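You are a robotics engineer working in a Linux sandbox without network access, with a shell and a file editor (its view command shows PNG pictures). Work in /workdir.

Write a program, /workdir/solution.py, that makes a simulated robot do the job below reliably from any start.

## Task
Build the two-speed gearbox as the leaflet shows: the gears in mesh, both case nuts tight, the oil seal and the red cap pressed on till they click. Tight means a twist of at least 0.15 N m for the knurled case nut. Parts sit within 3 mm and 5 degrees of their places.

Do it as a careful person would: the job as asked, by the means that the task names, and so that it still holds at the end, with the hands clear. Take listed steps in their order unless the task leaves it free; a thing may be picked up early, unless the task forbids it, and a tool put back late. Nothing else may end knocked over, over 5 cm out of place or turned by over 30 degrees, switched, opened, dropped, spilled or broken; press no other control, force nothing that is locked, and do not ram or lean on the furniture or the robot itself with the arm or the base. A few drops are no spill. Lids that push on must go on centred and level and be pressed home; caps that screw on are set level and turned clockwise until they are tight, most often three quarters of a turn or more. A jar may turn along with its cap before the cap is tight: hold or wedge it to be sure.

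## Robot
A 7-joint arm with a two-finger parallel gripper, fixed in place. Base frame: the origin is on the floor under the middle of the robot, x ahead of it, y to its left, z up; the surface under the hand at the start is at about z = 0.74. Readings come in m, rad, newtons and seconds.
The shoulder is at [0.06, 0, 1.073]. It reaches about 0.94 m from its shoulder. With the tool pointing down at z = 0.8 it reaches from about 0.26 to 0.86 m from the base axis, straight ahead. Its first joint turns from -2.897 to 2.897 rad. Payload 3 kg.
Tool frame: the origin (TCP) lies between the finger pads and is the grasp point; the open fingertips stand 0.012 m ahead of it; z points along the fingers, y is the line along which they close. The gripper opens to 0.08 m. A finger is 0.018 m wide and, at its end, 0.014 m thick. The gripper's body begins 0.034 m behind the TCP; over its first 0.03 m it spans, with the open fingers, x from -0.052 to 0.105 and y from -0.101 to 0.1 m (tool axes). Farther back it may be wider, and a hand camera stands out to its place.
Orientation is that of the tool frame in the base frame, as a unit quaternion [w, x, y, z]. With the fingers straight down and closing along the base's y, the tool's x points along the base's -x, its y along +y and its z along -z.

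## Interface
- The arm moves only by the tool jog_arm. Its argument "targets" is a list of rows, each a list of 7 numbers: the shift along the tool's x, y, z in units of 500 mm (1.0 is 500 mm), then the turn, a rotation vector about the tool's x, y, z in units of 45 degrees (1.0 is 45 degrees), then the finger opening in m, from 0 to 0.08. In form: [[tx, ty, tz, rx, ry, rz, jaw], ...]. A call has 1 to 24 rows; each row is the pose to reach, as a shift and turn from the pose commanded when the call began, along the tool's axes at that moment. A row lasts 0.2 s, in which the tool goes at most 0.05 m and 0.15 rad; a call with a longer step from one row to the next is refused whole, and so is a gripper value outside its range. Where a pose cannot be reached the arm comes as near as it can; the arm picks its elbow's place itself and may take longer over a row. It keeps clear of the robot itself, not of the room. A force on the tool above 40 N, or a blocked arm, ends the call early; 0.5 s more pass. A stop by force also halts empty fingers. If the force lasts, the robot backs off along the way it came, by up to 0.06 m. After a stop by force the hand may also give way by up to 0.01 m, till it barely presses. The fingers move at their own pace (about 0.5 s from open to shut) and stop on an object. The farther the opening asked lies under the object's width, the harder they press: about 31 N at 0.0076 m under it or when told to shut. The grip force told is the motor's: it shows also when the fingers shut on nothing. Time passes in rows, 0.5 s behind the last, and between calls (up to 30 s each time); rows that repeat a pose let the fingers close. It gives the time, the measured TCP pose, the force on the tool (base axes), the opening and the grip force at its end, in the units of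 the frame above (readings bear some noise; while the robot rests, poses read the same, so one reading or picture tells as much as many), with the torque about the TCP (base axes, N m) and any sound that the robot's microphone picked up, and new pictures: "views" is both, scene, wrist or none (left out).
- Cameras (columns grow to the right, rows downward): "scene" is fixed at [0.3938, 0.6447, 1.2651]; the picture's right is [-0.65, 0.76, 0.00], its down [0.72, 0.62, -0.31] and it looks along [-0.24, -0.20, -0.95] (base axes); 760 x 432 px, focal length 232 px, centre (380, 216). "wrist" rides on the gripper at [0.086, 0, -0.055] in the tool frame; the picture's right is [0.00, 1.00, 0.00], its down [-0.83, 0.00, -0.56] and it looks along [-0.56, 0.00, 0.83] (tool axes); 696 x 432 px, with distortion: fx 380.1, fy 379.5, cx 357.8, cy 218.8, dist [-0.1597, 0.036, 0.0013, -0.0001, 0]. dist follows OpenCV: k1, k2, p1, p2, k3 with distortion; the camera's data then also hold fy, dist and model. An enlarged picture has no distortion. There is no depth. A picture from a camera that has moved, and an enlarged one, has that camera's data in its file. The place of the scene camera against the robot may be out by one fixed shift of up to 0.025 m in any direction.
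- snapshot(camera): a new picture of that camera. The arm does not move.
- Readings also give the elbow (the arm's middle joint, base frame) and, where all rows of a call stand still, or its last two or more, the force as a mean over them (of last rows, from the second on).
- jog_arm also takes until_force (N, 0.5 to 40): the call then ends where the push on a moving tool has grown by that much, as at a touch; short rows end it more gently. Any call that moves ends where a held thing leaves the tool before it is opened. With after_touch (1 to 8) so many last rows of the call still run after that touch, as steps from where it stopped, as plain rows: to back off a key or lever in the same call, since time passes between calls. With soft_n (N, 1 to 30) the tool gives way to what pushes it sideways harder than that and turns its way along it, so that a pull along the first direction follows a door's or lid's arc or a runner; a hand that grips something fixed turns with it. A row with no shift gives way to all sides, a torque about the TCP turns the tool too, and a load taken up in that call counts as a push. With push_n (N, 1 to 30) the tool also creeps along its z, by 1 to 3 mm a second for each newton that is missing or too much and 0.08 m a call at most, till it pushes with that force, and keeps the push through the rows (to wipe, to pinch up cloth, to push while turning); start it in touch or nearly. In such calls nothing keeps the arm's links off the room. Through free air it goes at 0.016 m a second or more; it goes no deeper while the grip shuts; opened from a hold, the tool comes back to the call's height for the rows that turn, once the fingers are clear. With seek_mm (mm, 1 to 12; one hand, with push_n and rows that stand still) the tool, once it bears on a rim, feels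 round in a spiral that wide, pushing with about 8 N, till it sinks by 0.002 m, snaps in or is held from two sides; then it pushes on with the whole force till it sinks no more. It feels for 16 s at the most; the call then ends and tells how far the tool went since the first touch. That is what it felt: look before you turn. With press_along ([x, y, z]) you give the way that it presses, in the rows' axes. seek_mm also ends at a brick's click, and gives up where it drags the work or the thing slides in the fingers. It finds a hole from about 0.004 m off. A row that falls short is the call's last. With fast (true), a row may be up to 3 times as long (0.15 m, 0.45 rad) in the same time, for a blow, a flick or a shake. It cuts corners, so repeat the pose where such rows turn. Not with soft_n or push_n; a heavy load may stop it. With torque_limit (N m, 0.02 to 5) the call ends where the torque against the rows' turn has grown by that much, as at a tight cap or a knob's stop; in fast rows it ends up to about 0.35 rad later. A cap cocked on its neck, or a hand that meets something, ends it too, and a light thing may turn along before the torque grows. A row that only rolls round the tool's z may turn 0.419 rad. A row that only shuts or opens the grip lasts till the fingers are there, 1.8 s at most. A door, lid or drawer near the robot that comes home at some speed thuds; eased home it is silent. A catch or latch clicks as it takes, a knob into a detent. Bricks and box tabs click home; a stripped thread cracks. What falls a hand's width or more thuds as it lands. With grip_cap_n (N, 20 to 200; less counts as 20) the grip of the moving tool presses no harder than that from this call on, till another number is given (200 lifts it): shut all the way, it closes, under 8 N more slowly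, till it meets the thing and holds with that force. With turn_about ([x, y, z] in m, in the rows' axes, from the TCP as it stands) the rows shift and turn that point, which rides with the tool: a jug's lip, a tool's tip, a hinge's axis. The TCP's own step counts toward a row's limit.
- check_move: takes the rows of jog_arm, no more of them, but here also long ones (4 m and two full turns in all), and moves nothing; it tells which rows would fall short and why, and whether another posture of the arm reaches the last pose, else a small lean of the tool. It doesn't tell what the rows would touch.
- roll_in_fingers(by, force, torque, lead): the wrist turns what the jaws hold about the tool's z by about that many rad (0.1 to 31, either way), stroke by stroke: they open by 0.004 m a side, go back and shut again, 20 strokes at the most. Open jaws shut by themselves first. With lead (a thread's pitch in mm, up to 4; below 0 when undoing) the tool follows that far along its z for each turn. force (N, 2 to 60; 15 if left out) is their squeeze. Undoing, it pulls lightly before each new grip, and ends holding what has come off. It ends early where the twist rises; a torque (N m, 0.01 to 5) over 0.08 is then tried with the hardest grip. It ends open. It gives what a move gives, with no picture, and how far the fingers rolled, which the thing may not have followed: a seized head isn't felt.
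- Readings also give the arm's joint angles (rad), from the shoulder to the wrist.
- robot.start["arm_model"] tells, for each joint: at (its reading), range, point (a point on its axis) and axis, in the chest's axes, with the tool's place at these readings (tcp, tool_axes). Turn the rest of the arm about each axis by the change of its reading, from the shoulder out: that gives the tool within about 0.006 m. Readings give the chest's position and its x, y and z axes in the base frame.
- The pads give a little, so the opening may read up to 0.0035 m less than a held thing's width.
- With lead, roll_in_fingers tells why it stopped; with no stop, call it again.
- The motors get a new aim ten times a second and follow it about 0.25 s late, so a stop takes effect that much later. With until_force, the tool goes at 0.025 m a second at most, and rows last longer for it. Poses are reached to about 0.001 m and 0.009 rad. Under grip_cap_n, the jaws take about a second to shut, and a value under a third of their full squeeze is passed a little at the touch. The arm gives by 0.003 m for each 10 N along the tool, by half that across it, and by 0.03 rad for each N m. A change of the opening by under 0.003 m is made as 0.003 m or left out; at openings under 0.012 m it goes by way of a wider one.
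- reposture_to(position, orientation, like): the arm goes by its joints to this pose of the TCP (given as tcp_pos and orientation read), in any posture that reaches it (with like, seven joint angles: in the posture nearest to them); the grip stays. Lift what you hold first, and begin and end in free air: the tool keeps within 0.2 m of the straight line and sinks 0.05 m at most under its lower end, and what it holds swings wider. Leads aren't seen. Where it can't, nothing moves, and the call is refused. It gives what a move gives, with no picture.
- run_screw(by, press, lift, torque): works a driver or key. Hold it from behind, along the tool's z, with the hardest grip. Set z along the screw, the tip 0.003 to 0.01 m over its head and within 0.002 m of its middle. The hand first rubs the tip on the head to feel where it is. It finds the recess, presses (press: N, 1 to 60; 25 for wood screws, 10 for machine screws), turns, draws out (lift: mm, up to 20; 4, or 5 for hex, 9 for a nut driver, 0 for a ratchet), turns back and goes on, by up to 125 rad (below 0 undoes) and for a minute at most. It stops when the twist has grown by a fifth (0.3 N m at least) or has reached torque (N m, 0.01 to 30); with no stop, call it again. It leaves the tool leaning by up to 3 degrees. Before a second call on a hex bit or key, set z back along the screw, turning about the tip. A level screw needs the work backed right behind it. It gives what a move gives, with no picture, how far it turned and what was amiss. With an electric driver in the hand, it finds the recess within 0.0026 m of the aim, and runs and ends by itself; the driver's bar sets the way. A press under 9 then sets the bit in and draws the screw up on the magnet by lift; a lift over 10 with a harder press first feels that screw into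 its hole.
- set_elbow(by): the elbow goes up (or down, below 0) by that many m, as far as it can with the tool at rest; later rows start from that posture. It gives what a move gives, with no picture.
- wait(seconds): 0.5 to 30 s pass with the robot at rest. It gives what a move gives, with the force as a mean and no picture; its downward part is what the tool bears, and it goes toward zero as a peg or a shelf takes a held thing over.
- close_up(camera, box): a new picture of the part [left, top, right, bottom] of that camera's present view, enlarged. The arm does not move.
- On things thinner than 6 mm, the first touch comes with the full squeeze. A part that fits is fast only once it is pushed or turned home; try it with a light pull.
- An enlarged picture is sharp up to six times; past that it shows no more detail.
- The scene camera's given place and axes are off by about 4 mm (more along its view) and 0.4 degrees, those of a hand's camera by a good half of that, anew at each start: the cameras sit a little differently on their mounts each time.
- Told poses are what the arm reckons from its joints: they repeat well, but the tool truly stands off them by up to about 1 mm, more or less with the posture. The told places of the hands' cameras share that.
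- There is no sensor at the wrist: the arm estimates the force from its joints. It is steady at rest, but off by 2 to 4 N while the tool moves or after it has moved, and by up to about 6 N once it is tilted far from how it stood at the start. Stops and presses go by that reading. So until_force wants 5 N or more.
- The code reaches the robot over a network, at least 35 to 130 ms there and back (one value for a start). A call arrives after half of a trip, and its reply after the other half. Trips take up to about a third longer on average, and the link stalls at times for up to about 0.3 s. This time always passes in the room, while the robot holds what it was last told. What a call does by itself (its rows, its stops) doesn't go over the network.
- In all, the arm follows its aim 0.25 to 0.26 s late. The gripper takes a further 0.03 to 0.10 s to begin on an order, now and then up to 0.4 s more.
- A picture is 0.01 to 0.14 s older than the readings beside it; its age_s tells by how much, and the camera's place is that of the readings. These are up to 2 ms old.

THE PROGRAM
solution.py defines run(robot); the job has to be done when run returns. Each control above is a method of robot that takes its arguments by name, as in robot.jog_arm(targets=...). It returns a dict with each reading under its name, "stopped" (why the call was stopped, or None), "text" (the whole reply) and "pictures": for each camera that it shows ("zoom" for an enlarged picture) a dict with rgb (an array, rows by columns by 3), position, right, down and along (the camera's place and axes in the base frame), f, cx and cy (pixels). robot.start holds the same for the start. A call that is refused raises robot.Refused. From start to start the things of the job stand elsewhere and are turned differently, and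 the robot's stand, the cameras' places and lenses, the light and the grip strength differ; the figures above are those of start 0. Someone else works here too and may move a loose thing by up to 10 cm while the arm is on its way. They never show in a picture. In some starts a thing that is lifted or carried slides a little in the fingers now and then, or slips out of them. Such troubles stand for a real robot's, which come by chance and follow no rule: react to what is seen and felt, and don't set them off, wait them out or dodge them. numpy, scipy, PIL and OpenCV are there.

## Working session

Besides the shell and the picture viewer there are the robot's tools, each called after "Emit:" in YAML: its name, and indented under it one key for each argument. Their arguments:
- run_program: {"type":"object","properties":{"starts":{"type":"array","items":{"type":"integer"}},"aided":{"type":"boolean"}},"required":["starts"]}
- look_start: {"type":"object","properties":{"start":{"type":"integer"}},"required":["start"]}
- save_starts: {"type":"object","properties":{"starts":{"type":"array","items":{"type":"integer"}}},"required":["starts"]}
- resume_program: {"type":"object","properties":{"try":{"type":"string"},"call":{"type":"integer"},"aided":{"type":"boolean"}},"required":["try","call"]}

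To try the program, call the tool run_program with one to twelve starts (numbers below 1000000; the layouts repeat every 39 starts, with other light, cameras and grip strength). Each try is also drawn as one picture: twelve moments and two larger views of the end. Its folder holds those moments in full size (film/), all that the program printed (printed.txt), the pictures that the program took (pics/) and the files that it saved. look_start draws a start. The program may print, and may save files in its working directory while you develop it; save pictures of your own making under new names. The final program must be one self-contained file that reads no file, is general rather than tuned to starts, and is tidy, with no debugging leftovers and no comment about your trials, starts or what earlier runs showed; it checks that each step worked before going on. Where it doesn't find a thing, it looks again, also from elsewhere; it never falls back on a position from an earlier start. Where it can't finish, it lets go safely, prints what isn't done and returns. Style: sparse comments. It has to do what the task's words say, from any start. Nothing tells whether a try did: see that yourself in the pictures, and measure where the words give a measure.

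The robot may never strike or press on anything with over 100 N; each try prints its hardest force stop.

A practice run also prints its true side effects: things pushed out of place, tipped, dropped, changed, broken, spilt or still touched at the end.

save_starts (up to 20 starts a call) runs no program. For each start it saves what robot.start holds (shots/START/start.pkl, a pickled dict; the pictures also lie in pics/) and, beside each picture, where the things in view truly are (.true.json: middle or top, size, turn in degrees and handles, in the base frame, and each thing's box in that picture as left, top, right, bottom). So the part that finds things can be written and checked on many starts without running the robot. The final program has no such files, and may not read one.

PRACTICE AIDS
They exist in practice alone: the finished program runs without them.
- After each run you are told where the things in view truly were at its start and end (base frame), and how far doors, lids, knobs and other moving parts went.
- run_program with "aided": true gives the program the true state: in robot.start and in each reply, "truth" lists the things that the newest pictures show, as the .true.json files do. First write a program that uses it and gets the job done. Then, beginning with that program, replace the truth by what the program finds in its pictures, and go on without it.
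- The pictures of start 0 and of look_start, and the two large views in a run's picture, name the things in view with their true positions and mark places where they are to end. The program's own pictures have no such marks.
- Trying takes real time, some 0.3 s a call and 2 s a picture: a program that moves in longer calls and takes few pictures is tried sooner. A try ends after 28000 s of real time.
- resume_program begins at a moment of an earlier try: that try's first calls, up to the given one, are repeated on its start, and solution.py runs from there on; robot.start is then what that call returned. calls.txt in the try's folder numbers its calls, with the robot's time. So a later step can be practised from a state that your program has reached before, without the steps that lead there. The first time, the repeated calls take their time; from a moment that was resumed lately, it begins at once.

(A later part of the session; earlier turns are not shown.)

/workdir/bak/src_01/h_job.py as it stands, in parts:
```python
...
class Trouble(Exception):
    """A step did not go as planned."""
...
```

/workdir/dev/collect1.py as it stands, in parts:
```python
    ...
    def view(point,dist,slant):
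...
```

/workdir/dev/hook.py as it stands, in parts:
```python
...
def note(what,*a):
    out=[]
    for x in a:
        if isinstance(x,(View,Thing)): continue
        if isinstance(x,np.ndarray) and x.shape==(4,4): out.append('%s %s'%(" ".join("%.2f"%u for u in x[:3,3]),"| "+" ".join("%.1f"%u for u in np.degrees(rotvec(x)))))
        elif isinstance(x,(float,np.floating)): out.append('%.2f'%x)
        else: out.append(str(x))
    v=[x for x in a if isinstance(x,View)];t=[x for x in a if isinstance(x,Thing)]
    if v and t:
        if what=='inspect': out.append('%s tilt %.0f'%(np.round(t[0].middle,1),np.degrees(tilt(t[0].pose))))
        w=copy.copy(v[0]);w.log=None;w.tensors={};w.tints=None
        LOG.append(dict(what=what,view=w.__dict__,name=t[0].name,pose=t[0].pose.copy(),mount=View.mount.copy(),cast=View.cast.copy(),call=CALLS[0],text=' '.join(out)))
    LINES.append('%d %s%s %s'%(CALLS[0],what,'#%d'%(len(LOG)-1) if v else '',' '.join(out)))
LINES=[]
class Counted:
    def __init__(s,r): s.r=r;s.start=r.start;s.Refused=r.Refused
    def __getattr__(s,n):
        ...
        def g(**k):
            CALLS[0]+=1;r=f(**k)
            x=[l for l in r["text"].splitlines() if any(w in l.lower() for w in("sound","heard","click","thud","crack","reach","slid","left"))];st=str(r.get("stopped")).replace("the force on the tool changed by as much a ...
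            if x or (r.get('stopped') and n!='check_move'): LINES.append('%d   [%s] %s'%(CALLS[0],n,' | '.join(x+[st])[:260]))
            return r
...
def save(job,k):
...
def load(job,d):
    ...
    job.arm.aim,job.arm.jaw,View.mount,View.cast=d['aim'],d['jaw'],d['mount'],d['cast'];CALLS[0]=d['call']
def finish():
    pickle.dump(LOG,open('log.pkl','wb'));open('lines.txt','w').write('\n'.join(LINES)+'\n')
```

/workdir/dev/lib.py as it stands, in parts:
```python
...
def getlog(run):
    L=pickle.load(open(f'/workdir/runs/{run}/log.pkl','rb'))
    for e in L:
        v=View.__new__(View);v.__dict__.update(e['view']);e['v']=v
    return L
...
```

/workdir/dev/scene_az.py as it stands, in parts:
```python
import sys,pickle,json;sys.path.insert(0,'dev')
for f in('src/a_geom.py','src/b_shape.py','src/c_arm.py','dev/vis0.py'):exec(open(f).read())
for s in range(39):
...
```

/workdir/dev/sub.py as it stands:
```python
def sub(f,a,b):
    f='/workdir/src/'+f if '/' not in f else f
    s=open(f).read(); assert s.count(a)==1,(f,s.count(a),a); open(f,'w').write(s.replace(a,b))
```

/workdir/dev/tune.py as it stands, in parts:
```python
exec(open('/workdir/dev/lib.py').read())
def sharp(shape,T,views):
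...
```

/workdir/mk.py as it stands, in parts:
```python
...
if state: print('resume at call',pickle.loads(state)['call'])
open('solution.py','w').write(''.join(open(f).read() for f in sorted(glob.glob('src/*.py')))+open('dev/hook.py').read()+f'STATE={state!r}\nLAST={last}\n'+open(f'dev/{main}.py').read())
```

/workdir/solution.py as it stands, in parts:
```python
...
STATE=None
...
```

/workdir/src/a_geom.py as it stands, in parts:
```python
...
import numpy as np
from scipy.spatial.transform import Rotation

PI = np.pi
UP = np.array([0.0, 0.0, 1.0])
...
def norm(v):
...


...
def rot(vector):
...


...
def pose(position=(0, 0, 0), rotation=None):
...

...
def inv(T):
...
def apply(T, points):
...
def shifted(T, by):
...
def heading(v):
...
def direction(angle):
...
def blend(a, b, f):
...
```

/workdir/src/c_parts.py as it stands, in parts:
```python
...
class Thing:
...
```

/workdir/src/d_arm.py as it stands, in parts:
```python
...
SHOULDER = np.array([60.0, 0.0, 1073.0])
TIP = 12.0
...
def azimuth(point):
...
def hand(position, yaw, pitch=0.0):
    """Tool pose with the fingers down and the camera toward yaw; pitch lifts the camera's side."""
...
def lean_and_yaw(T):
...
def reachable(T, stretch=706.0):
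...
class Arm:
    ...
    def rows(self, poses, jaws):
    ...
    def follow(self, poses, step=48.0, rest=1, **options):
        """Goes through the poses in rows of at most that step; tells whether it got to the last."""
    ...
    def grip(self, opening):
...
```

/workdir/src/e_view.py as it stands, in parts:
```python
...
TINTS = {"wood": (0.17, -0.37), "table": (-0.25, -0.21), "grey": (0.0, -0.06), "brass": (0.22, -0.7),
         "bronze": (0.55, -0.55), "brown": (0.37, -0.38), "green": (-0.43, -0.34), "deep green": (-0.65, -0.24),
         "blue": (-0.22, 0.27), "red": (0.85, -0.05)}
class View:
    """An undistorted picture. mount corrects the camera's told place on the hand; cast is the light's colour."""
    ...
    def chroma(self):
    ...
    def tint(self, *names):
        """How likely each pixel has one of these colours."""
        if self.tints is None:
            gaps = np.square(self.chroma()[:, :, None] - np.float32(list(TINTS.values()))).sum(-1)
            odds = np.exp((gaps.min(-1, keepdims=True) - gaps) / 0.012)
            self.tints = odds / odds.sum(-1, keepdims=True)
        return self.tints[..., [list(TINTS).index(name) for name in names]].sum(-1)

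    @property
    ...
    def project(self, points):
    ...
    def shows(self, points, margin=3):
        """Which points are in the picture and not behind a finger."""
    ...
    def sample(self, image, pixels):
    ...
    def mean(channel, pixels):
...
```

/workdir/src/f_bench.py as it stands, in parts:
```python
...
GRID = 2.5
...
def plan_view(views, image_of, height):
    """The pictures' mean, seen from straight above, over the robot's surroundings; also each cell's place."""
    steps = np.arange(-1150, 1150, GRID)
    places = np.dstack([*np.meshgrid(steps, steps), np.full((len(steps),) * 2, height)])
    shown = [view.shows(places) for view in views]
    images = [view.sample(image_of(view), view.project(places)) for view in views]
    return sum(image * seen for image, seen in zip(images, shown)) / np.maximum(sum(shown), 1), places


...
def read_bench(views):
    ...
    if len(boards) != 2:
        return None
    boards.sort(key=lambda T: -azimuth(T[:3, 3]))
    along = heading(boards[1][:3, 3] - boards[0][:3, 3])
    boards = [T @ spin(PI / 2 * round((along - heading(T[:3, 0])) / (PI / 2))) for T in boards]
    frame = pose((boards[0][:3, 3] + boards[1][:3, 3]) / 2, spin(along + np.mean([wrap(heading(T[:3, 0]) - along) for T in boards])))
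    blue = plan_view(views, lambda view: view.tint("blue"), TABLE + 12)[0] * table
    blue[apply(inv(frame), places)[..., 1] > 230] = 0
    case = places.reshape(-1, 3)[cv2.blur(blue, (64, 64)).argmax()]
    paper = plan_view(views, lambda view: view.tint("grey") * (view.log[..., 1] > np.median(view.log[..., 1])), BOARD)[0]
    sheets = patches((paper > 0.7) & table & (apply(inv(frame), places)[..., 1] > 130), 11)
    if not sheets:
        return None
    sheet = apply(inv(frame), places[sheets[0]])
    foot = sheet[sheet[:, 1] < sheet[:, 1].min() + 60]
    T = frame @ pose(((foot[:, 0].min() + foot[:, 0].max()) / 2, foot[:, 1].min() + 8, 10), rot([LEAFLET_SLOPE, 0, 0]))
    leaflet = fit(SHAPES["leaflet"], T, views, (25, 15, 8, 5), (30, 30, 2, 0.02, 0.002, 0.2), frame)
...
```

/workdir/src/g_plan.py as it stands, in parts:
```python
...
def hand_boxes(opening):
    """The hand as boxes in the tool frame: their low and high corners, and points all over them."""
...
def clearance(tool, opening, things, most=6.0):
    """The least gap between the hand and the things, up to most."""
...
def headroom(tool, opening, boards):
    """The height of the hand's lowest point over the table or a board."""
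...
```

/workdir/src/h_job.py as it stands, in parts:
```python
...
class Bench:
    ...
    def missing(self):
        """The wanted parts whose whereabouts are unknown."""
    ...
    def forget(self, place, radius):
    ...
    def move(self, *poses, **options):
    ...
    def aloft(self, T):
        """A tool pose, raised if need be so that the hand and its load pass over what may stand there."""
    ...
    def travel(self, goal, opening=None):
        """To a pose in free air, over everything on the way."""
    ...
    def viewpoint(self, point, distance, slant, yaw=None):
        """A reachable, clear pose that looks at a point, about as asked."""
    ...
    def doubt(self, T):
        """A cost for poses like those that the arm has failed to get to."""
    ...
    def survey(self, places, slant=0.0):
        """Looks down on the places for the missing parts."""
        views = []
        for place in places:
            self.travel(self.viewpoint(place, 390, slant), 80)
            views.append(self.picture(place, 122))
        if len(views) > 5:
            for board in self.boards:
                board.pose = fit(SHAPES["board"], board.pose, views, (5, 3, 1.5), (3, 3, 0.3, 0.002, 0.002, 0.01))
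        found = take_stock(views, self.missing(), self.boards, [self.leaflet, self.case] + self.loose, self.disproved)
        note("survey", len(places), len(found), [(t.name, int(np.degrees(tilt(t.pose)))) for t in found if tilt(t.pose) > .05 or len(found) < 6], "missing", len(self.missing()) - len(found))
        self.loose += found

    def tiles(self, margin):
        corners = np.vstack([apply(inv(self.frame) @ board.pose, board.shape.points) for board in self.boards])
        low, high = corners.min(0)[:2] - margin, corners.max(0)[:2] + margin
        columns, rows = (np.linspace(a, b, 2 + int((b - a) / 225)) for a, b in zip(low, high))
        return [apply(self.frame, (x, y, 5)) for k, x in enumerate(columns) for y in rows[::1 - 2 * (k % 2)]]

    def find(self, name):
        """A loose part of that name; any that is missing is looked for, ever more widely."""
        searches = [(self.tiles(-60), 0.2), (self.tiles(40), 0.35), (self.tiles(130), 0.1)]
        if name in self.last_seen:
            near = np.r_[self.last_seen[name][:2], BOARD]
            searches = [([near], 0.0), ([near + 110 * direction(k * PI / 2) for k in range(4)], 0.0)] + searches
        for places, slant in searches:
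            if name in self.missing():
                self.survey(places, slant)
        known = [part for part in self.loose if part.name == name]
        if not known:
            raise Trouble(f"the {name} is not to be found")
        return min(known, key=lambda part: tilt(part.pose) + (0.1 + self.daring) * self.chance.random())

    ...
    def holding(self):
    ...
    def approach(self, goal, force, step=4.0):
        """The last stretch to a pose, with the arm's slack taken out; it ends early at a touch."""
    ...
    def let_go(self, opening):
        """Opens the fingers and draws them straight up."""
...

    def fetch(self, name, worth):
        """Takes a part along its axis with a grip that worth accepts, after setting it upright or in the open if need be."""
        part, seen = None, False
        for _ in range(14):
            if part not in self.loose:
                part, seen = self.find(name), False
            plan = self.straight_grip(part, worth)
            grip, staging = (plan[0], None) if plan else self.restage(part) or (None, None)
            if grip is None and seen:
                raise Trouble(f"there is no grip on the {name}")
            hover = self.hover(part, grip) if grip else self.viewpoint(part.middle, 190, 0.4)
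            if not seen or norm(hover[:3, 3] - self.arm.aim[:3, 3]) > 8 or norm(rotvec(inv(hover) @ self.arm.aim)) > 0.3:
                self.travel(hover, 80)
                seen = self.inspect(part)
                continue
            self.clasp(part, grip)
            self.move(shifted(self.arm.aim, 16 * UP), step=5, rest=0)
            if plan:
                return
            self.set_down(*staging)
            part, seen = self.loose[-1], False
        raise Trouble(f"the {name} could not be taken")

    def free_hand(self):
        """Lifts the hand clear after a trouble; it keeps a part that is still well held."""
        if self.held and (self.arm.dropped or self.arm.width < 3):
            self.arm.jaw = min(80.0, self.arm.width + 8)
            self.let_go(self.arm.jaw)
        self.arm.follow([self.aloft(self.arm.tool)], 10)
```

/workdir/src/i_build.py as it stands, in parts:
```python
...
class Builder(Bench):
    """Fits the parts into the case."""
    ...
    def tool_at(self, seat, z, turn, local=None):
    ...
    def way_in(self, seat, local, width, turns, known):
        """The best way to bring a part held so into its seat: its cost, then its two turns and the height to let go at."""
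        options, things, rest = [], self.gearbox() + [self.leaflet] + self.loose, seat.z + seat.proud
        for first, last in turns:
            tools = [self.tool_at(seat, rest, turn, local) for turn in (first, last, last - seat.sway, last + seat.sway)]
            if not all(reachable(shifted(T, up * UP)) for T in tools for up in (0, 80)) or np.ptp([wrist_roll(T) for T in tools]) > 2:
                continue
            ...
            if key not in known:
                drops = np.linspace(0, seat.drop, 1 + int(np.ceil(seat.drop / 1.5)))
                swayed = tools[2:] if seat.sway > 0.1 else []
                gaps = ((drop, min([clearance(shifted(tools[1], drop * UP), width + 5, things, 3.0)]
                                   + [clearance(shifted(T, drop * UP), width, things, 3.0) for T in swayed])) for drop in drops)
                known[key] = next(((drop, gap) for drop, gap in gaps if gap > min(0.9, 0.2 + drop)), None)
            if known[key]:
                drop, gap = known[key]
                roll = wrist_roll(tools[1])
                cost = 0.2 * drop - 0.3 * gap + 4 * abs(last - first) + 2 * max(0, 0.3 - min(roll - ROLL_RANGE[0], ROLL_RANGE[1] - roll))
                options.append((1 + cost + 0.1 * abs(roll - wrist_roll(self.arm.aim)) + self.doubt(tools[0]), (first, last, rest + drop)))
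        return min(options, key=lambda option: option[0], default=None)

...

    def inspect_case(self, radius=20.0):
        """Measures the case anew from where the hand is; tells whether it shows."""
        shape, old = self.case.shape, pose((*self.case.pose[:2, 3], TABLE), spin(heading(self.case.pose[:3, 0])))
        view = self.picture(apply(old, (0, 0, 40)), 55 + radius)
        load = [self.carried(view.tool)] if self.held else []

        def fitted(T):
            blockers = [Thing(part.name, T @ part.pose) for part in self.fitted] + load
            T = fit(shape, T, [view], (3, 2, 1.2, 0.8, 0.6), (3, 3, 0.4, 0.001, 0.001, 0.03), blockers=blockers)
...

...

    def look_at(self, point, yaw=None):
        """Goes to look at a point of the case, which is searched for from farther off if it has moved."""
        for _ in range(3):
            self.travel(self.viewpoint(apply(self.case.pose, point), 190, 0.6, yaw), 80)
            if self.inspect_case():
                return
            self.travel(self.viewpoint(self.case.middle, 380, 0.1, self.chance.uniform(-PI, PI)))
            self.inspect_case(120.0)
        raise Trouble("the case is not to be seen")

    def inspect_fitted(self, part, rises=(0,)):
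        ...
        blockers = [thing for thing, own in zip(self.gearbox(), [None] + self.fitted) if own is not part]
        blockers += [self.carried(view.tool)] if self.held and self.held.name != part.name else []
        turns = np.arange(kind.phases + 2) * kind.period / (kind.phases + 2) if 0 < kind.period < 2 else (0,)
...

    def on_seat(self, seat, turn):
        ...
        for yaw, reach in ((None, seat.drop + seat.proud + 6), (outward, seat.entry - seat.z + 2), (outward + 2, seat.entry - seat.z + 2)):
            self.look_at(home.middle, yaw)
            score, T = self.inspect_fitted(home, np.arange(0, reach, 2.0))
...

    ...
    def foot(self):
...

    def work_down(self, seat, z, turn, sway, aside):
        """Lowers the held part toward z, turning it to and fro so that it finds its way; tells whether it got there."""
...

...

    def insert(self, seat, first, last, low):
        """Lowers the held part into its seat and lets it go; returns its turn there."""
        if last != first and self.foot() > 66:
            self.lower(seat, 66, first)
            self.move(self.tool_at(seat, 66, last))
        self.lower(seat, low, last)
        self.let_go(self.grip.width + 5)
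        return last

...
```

```bash
cd /workdir && python3 - <<'EOF'
exec(open('dev/sub.py').read())
# memory
sub('e_view.py','''            gaps = np.square(self.chroma()[:, :, None] - np.float32(list(TINTS.values()))).sum(-1)
            odds = np.exp((gaps.min(-1, keepdims=True) - gaps) / 0.012)
            self.tints = odds / odds.sum(-1, keepdims=True)
        return self.tints[..., [list(TINTS).index(name) for name in names]].sum(-1)
''','''            red, blue = cv2.split(self.chroma())
            odds = [np.exp(-np.minimum((np.square(red - r) + np.square(blue - b)) / 0.012, 80)) for r, b in TINTS.values()]
            total = sum(odds)
            self.tints = {name: np.uint8(255 * odd / total + 0.5) for name, odd in zip(TINTS, odds)}
        return sum(self.tints[name] / np.float32(255) for name in names)
''')
sub('f_bench.py','''    steps = np.arange(-1150, 1150, GRID)
    places = np.dstack([*np.meshgrid(steps, steps), np.full((len(steps),) * 2, height)])
    shown = [view.shows(places) for view in views]
    images = [view.sample(image_of(view), view.project(places)) for view in views]
    return sum(image * seen for image, seen in zip(images, shown)) / np.maximum(sum(shown), 1), places
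''','''    steps = np.arange(-1150, 1150, GRID, dtype=np.float32)
    places = np.dstack([*np.meshgrid(steps, steps), np.full((len(steps),) * 2, np.float32(height))])
    images, strips = [image_of(view) for view in views], []
    for strip in np.array_split(places, 20):
        shown = [view.shows(strip) for view in views]
        total = sum(view.sample(image, view.project(strip)) * seen for view, image, seen in zip(views, images, shown))
        strips.append(total / np.maximum(sum(shown), 1))
    return np.vstack(strips), places
''')
sub('f_bench.py','case = places.reshape(-1, 3)[cv2.blur(blue, (64, 64)).argmax()]','case = places.reshape(-1, 3)[cv2.blur(blue, (64, 64)).argmax()].astype(float)')
sub('h_job.py','''        return [apply(self.frame, (x, y, 5)) for k, x in enumerate(columns) for y in rows[::1 - 2 * (k % 2)]]
''','''        return [apply(self.frame, (x, y, 5)) for k, x in enumerate(columns) for y in rows[::1 - 2 * (k % 2)]]
''')
sub('h_job.py','''            if name in self.missing():
                self.survey(places, slant)
''','''            for first in range(0, len(places), 6):
                if name in self.missing():
                    self.survey(places[first:first + 6], slant)
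''')
sub('h_job.py','if len(views) > 5:','if len(views) > 6:')
# gentle lift
sub('h_job.py','''        """Lifts the hand clear after a trouble; it keeps a part that is still well held."""
        if self.held and (self.arm.dropped or self.arm.width < 3):
            self.arm.jaw = min(80.0, self.arm.width + 8)
            self.let_go(self.arm.jaw)
        self.arm.follow([self.aloft(self.arm.tool)], 10)
''','''        """Lifts the hand clear after a trouble; what is caught on the gearbox is let go rather than pulled at."""
        self.arm.follow([self.arm.tool])
        if self.held:
            low = self.aloft(self.arm.aim)[2, 3] > self.arm.aim[2, 3] + 25
            lost = self.arm.dropped or self.arm.width < 3 or (low and not self.holding())
            if lost or (low and not self.arm.follow([shifted(self.arm.aim, 25 * UP)], 2.5, until_force=12, pressing=True)):
                self.arm.follow([self.arm.tool])
                self.let_go(min(80.0, max(self.arm.width, self.grip.width * (self.arm.width > 3)) + 5))
        self.arm.follow([self.aloft(self.arm.aim)], 10)
''')
# nudge
sub('h_job.py','''    def fetch(self, name, worth):''','''    def nudge(self, part):
        """Pushes a part that offers no grip toward open ground, with the shut fingers."""
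        skin, things, options = part.skin[::4], self.things(but=part), []
        around = np.vstack([thing.skin for thing in things if thing.name != "leaflet"] + [board_rim(board) for board in self.boards])
        around = around[(around[:, 2] > skin[:, 2].min() + 3) & (np.linalg.norm(around - part.middle, axis=1) < 160)]
        around = KDTree(np.vstack([around, part.middle + 200])[:, :2])
        for angle in np.arange(16) * PI / 8:
            way, stroke = direction(angle), 30.0
            room = [around.query((skin + share * stroke * way)[:, :2])[0].min() for share in (0, 0.2, 0.5, 1)]
            if min(room[1:]) < min(room[0], 3) - 0.5:
                continue
            for yaw, lean in itertools.product(angle + np.arange(4) * PI / 2, (0, 0.3, 0.6)):
                tool = pose(part.middle, rot(lean * direction(azimuth(part.middle) - PI / 2)) @ hand((0, 0, 0), yaw)[:3, :3])
                tips = apply(tool, [(x, y, TIP) for x in (-9, 9) for y in (-14.5, 14.5)])
                tool = shifted(tool, (part.middle - tips.mean(0)) - way * (np.ptp(tips @ way) / 2 + 2 - ((skin - part.middle) @ way).min()))
                path = [shifted(tool, share * (stroke + 2) * way) for share in (0, 0.5, 1)]
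                lift = 1.2 - min(headroom(T, 0, self.boards) for T in path)
                path = [shifted(T, max(lift, -3) * UP) for T in path]
                touching = skin[:, 2].max() - apply(path[0], hand_boxes(0)[2])[:, 2].min()
                if touching > 2.5 and all(reachable(T) for T in path):
                    cost = lean - min(room[-1], 35) / 10 + abs(norm((path[-1][:3, 3] - SHOULDER)[:2]) - 520) / 60 + self.doubt(path[0])
                    options.append((cost + self.daring * self.chance.random(), path))
        for _, path in sorted(options, key=lambda option: option[0]):
            if clearance(path[0], 0, [part]) > 0.5 and min(clearance(T, 0, things) for T in path) > 1:
                note("nudge", part.name, np.round(path[-1][:3, 3] - path[0][:3, 3]))
                self.travel(shifted(path[0], 40 * UP), 0)
                if self.approach(path[0], 8):
                    self.arm.follow(path[1:], 3, until_force=12)
                self.forget(part.middle, 0)
                self.last_seen[part.name] = part.middle + self.arm.aim[:3, 3] - path[0][:3, 3]
                return self.move(blend(self.arm.aim, path[0], 0.1), shifted(self.arm.aim, 45 * UP), step=10)
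        raise Trouble(f"there is no grip on the {part.name}")

    def fetch(self, name, worth):''')
sub('h_job.py','''                raise Trouble(f"there is no grip on the {name}")
''','''                self.nudge(part)
                continue
''')
sub('a_geom.py','from scipy.spatial.transform','from scipy.spatial import KDTree\nfrom scipy.spatial.transform')
sub('h_job.py',' + [board_rim(board) for board in self.boards])',')')
# way in
sub('i_build.py','''                swayed = tools[2:] if seat.sway > 0.1 else []
                gaps = ((drop, min([clearance(shifted(tools[1], drop * UP), width + 5, things, 3.0)]
                                   + [clearance(shifted(T, drop * UP), width, things, 3.0) for T in swayed])) for drop in drops)
''','''                states = [(tools[1], width + 5), (tools[2], width - 1.5), (tools[3], width - 1.5)]
                gaps = ((drop, min(clearance(shifted(T, drop * UP), opening, things, 3.0) for T, opening in states)) for drop in drops)
''')
sub('i_build.py','cost = 0.2 * drop - 0.3 * gap + 4','cost = 0.2 * drop + 0.6 * (3 - gap) + 4')
sub('i_build.py','options.append((1 + cost + 0.1','options.append((cost + 0.1')
# case with the expected part
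sub('i_build.py','''    def inspect_case(self, radius=20.0):
        """Measures the case anew from where the hand is; tells whether it shows."""''','''    def inspect_case(self, radius=20.0, expected=()):
        """Measures the case anew from where the hand is; tells whether it shows."""''')
sub('i_build.py','for part in self.fitted] + load','for part in [*self.fitted, *expected]] + load')
sub('i_build.py','''    def look_at(self, point, yaw=None):
        """Goes to look at a point of the case, which is searched for from farther off if it has moved."""
        for _ in range(3):
            self.travel(self.viewpoint(apply(self.case.pose, point), 190, 0.6, yaw), 80)
            if self.inspect_case():
                return
            self.travel(self.viewpoint(self.case.middle, 380, 0.1, self.chance.uniform(-PI, PI)))
            self.inspect_case(120.0)
''','''    def look_at(self, part, yaw):
        """Goes to look at a part's place on the case, which is searched for from farther off if it has moved."""
        for _ in range(3):
            self.travel(self.viewpoint(apply(self.case.pose, part.middle), 190, 0.6, yaw), 80)
            if self.inspect_case(20.0, [part]):
                return
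            yaw = self.chance.uniform(-PI, PI)
            self.travel(self.viewpoint(self.case.middle, 380, 0.1, yaw))
            self.inspect_case(120.0, [part])
''')
sub('i_build.py','self.look_at(home.middle, yaw)','self.look_at(home, yaw)')
sub('i_build.py',' if self.held and self.held.name != part.name else []',' if self.held else []')
s=open('src/i_build.py').read()
a=s.index('    def work_down(');b=s.index('    def insert(')
s=s[:a]+'''    def work_down(self, seat, z, turn, aside, sway, rows, force):
        """Lowers the held part toward z, turning it to and fro so that it finds its way; rows more are spent there."""
        heights = np.r_[np.arange(self.foot() - 1.5, z, -1.5), np.full(rows, z)]
        turns = turn + sway * np.sin(np.arange(len(heights))[::-1] * min(PI / 2, 0.13 / max(sway, 0.01)))
        poses = [shifted(self.tool_at(seat, *row), aside) for row in zip(heights, turns)]
        self.arm.follow(poses, until_force=force, pressing=True)
        note("lower", seat.name, z, self.foot(), np.round(aside, 1), self.arm.reply["ft_force"], self.arm.width)
        if not self.holding():
            raise Trouble(f"the {seat.name} has left the fingers")

    def lower(self, seat, z, turn, enough):
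        """Works the held part down toward z till its foot is low enough; where it meets a rim, it feels round for the way in."""
        slack, wide = self.arm.lag * (1, 1, 0), max(seat.sway, 0.1 * bool(seat.keyed or seat.mate))
        offsets = [np.zeros(3)] * 2 + [r * direction(k * PI / 2 + r) for r in (0.8, 1.6) for k in range(4)]
        for number, offset in enumerate(offsets):
            if offset.any():
                self.move(shifted(self.arm.tool, 2.5 * UP), shifted(self.tool_at(seat, self.foot() + 2.5, turn), slack + offset), step=3)
            self.work_down(seat, z - 0.3, turn, slack + offset, *((wide, 12) if number else (seat.sway, 1)), 10)
            if self.foot() < enough:
                return slack + offset
        raise Trouble(f"the {seat.name} does not go in")

'''+s[b:]
open('src/i_build.py','w').write(s)
sub('i_build.py','''            self.lower(seat, 66, first)
            self.move(self.tool_at(seat, 66, last))
        self.lower(seat, low, last)
''','''            self.lower(seat, 66, first, 67.5)
            self.move(self.tool_at(seat, 66, last))
        if seat.tight:
            aside = self.lower(seat, seat.entry - 3.5, last, seat.entry - 1.2) if self.foot() > seat.entry - 1.2 else np.zeros(3)
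            for _ in range(2):
                self.work_down(seat, low - 3, last, aside, seat.sway, 14, 20)
                if self.foot() < low + 0.8:
                    break
        else:
            self.lower(seat, low, last, low + (2.2 if seat.proud else 1.3))
''')
sub('dev/hook.py',"            CALLS[0]+=1;r=f(**k)\n","            CALLS[0]+=1;r=f(**k)\n            if 'joint angles' in r: JOINTS.append([CALLS[0]]+list(r['joint angles'])+list(r['tcp_pos'])+list(r['orientation']))\n")
sub('dev/hook.py',"LINES=[]\n","LINES=[];JOINTS=[]\n")
sub('dev/hook.py',"def finish():\n","def finish():\n    import resource;LINES.insert(0,'rss %d'%(resource.getrusage(0).ru_maxrss/1e3));np.save('joints.npy',np.array(JOINTS))\n")
sub('dev/hook.py',"w=copy.copy(v[0]);w.log=None;","w=copy.copy(v[0]);w.rgb=cv2.imencode('.jpg',w.rgb,[1,97])[1];w.log=None;")
sub('dev/lib.py',"v.__dict__.update(e['view']);","v.__dict__.update(e['view']);v.rgb=v.rgb if v.rgb.ndim==3 else cv2.imdecode(v.rgb,1);")
EOF
cat > dev/dry.py <<'EOF'
# dry.py RUN STATE: job object from a saved state
exec(open('/workdir/dev/lib.py').read())
def note(*a): print(*[x for x in a if not isinstance(x,(View,Thing))])
class R: start=pickle.load(open('/workdir/shots/0/start.pkl','rb'))
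def job_of(run,k):
    d=pickle.load(open(f'/workdir/runs/{run}/state{k:02d}.pkl','rb'));job=Builder(R)
    job.frame=d['frame'];job.leaflet=Thing(*d['leaflet']);job.case=Thing(*d['case']);job.wanted=d['wanted']
    job.boards,job.loose,job.fitted=([Thing(*t) for t in d[k]] for k in('boards','loose','fitted'))
    job.arm.aim,job.arm.jaw,View.mount,View.cast=d['aim'],d['jaw'],d['mount'],d['cast']
    return job
EOF
cat > /tmp/a.py <<'EOF'
exec(open('dev/dry.py').read())
job=job_of('028_start2',2);L=getlog('028_start2')
p=[p for p in job.loose if p.name=='lay shaft'][0];p.pose=L[16]['pose']
print(apply(inv(job.boards[0].pose),p.skin)[:,:2].min(0),apply(inv(job.boards[0].pose),p.skin)[:,:2].max(0))
job.travel=lambda T,o=None:print('travel',T[:3,3],np.degrees(lean_and_yaw(T)[1]),lean_and_yaw(T)[0]);job.approach=lambda *a:False;job.move=lambda *a,**k:0
t=time.time();job.nudge(p);print(time.time()-t, p.middle, heading(job.boards[0].pose[:3,0])*57.3)
EOF
python3 /tmp/a.py
```

```text
[ -44.77 -169.69] [  12.97 -151.73]
nudge lay shaft [-23. -23.   0.]
travel [231.35 408.8  802.2 ] -135.0 [0. 0. 0.]
0.10097146034240723 [218.03 395.49 749.04] -46.88809488215987
```

```bash
cd /workdir && ls && wc -l src/*.py && cat mk.py
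```

```text
bak
dev
mk.py
pics
runs
shots
solution.py
src
start0
t_truth.py
tools_montage.py
v
   93 src/a_geom.py
  171 src/b_shape.py
  127 src/c_parts.py
  138 src/d_arm.py
  233 src/e_view.py
  203 src/f_bench.py
   79 src/g_plan.py
  421 src/h_job.py
  311 src/i_build.py
 1776 total
import sys,glob,pickle
main,last=sys.argv[1],int(sys.argv[2]);state=open(sys.argv[3],'rb').read() if len(sys.argv)>3 else None
if state: print('resume at call',pickle.loads(state)['call'])
open('solution.py','w').write(''.join(open(f).read() for f in sorted(glob.glob('src/*.py')))+open('dev/hook.py').read()+f'STATE={state!r}\nLAST={last}\n'+open(f'dev/{main}.py').read())
```

```bash
cd /workdir && cat src/d_arm.py
```

```text
# ---------------------------------------------------------------- the arm

SHOULDER = np.array([60.0, 0.0, 1073.0])
TIP = 12.0
STIFFNESS = 2.7     # N for each mm that the arm is held back
CAMERA_TILT = np.arctan2(0.5627, 0.8267)
CAMERA = pose([85.8, 0, -55.0], np.c_[[0, 1, 0], [-np.cos(CAMERA_TILT), 0, -np.sin(CAMERA_TILT)],
                                      [-np.sin(CAMERA_TILT), 0, np.cos(CAMERA_TILT)]])
FLIP = pose(rotation=np.diag([1.0, -1.0, -1.0]))
ROLL_RANGE = (-3.45, 1.88)


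def azimuth(point):
    return heading(np.asarray(point) - SHOULDER)


def hand(position, yaw, pitch=0.0):
    """Tool pose with the fingers down and the camera toward yaw; pitch lifts the camera's side."""
    return pose(position, (spin(yaw) @ FLIP)[:3, :3] @ rot([0, pitch, 0]))


def lean_and_yaw(T):
    lean = between(-UP, T[:3, 2])
    return rotvec(lean), heading(lean.T @ T[:3, 0])


def wrist_centre(T):
    flange = T[:3, 3] - 207 * T[:3, 2]
    return flange - 88 * unit(between(-UP, T[:3, 2]) @ direction(azimuth(flange)))


def wrist_roll(T):
    """About what the last joint reads at this tool pose."""
    middle = np.mean(ROLL_RANGE)
    return middle + wrap(azimuth(wrist_centre(T)) - lean_and_yaw(T)[1] + PI - middle)


def reachable(T, stretch=706.0):
    return (240 < norm(wrist_centre(T) - SHOULDER) < stretch and ROLL_RANGE[0] < wrist_roll(T) < ROLL_RANGE[1])


def aimed_at(point, distance, yaw, slant):
    """Tool pose whose camera, on the side yaw and slant from the vertical, looks at point."""
    T = hand((0, 0, 0), yaw, CAMERA_TILT - slant)
    camera = T @ CAMERA
    return shifted(T, point - camera[:3, 2] * distance - camera[:3, 3])


def sweep(a, b, step):
    """Poses from a to b that turn the wrist the way its joint allows."""
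    (lean_a, yaw_a), (lean_b, yaw_b) = lean_and_yaw(a), lean_and_yaw(b)
    turn = wrap(azimuth(wrist_centre(b)) - azimuth(wrist_centre(a))) - wrist_roll(b) + wrist_roll(a)
    turn += wrap(yaw_b - yaw_a - turn)
    count = max(1, int(np.ceil(max(norm(b[:3, 3] - a[:3, 3]) / step, np.hypot(turn, norm(lean_b - lean_a)) / 0.13))))
    return [pose(a[:3, 3] + f * (b[:3, 3] - a[:3, 3]), rot(lean_a + f * (lean_b - lean_a)) @ hand((0, 0, 0), yaw_a + f * turn)[:3, :3])
            for f in np.arange(count + 1) / count]


def steps_between(a, b, step):
    count = int(np.ceil(max(norm(b[:3, 3] - a[:3, 3]) / step, norm(rotvec(inv(a) @ b)) / 0.14, 1) - 1e-6))
    return [blend(a, b, k / count) for k in range(1, count + 1)]


class Trouble(Exception):
    """A step did not go as planned."""


class Arm:
    """Moves the tool to poses in the base frame, keeping track of the commanded pose."""

    def __init__(self, robot):
        self.robot, self.reply = robot, robot.start
        self.aim, self.jaw = self.tool, 80.0
        self.clicked = self.dropped = False

    @property
    def tool(self):
        w, x, y, z = self.reply["orientation"]
        return pose(1000 * np.array(self.reply["tcp_pos"]), Rotation.from_quat([x, y, z, w]).as_matrix())

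    @property
    def width(self):
        return 1000 * self.reply["grip_width"]

    @property
    def lag(self):
        return self.aim[:3, 3] - self.tool[:3, 3]

    def rows(self, poses, jaws):
        steps = [inv(self.aim) @ T for T in poses]
        return [[*map(float, s[:3, 3] / 500), *map(float, rotvec(s) / (PI / 4)), float(np.clip(jaw / 1000, 0, 0.08))]
                for s, jaw in zip(steps, jaws)]

    def send(self, poses, pressing=False, jaws=None, **options):
        """One call through the poses; tells whether it got to the last."""
        line = [self.aim] + list(poses)
        try:
            self.reply = self.robot.jog_arm(targets=self.rows(poses, jaws or [self.jaw] * len(poses)), **options)
        except self.robot.Refused as refusal:
            raise Trouble(f"a move was refused ({refusal})") from refusal
        here, text = self.tool, self.reply["text"]
        self.clicked |= any("heard" in words and ("snap" in words or "click" in words) for words in text.splitlines())
        self.dropped |= "left the tool" in text
        if "on the row's line" in text:
            fine = [blend(a, b, f) for a, b in zip(line, line[1:]) for f in np.linspace(0, 1, 21)]
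            self.aim = min(fine, key=lambda T: apart(T, here))
        elif self.reply["stopped"] or "out of reach" in text:
            self.aim = here
        else:
            self.aim = poses[-1]
            if not pressing:
                self.catch_up()
        return not self.reply["stopped"] and ("out of reach" not in text or apart(here, poses[-1]) < 3)

    def catch_up(self):
        """A lag beyond the arm's own slack means that the commanded pose is misjudged."""
        shift, turn = -self.lag, rotvec(self.tool @ inv(self.aim))
        shift *= max(0.0, 1 - 1.0 / (norm(shift) + 1e-9))
        turn *= max(0.0, 1 - 0.010 / (norm(turn) + 1e-9))
        self.aim = pose(self.aim[:3, 3] + shift, rot(turn) @ self.aim[:3, :3])

    def follow(self, poses, step=48.0, rest=1, **options):
        """Goes through the poses in rows of at most that step; tells whether it got to the last."""
        poses, misses = poses + poses[-1:] * rest, 0
        while True:
            poses = [T for a, b in zip([self.aim] + poses, poses) for T in steps_between(a, b, step)]
            count = min(len(poses), 24)
            count = next((k for k in range(count) if norm(rotvec(inv(self.aim) @ poses[k])) > 2.9), count)
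            arrived = self.send(poses[:count], **options)
            poses, misses = poses[count:], misses + (not arrived)
            if not poses or self.reply["stopped"] or misses > 1:
                return arrived and not poses

    def grip(self, opening):
        self.jaw, self.dropped = opening, False
        self.send([self.aim], pressing=True)
```

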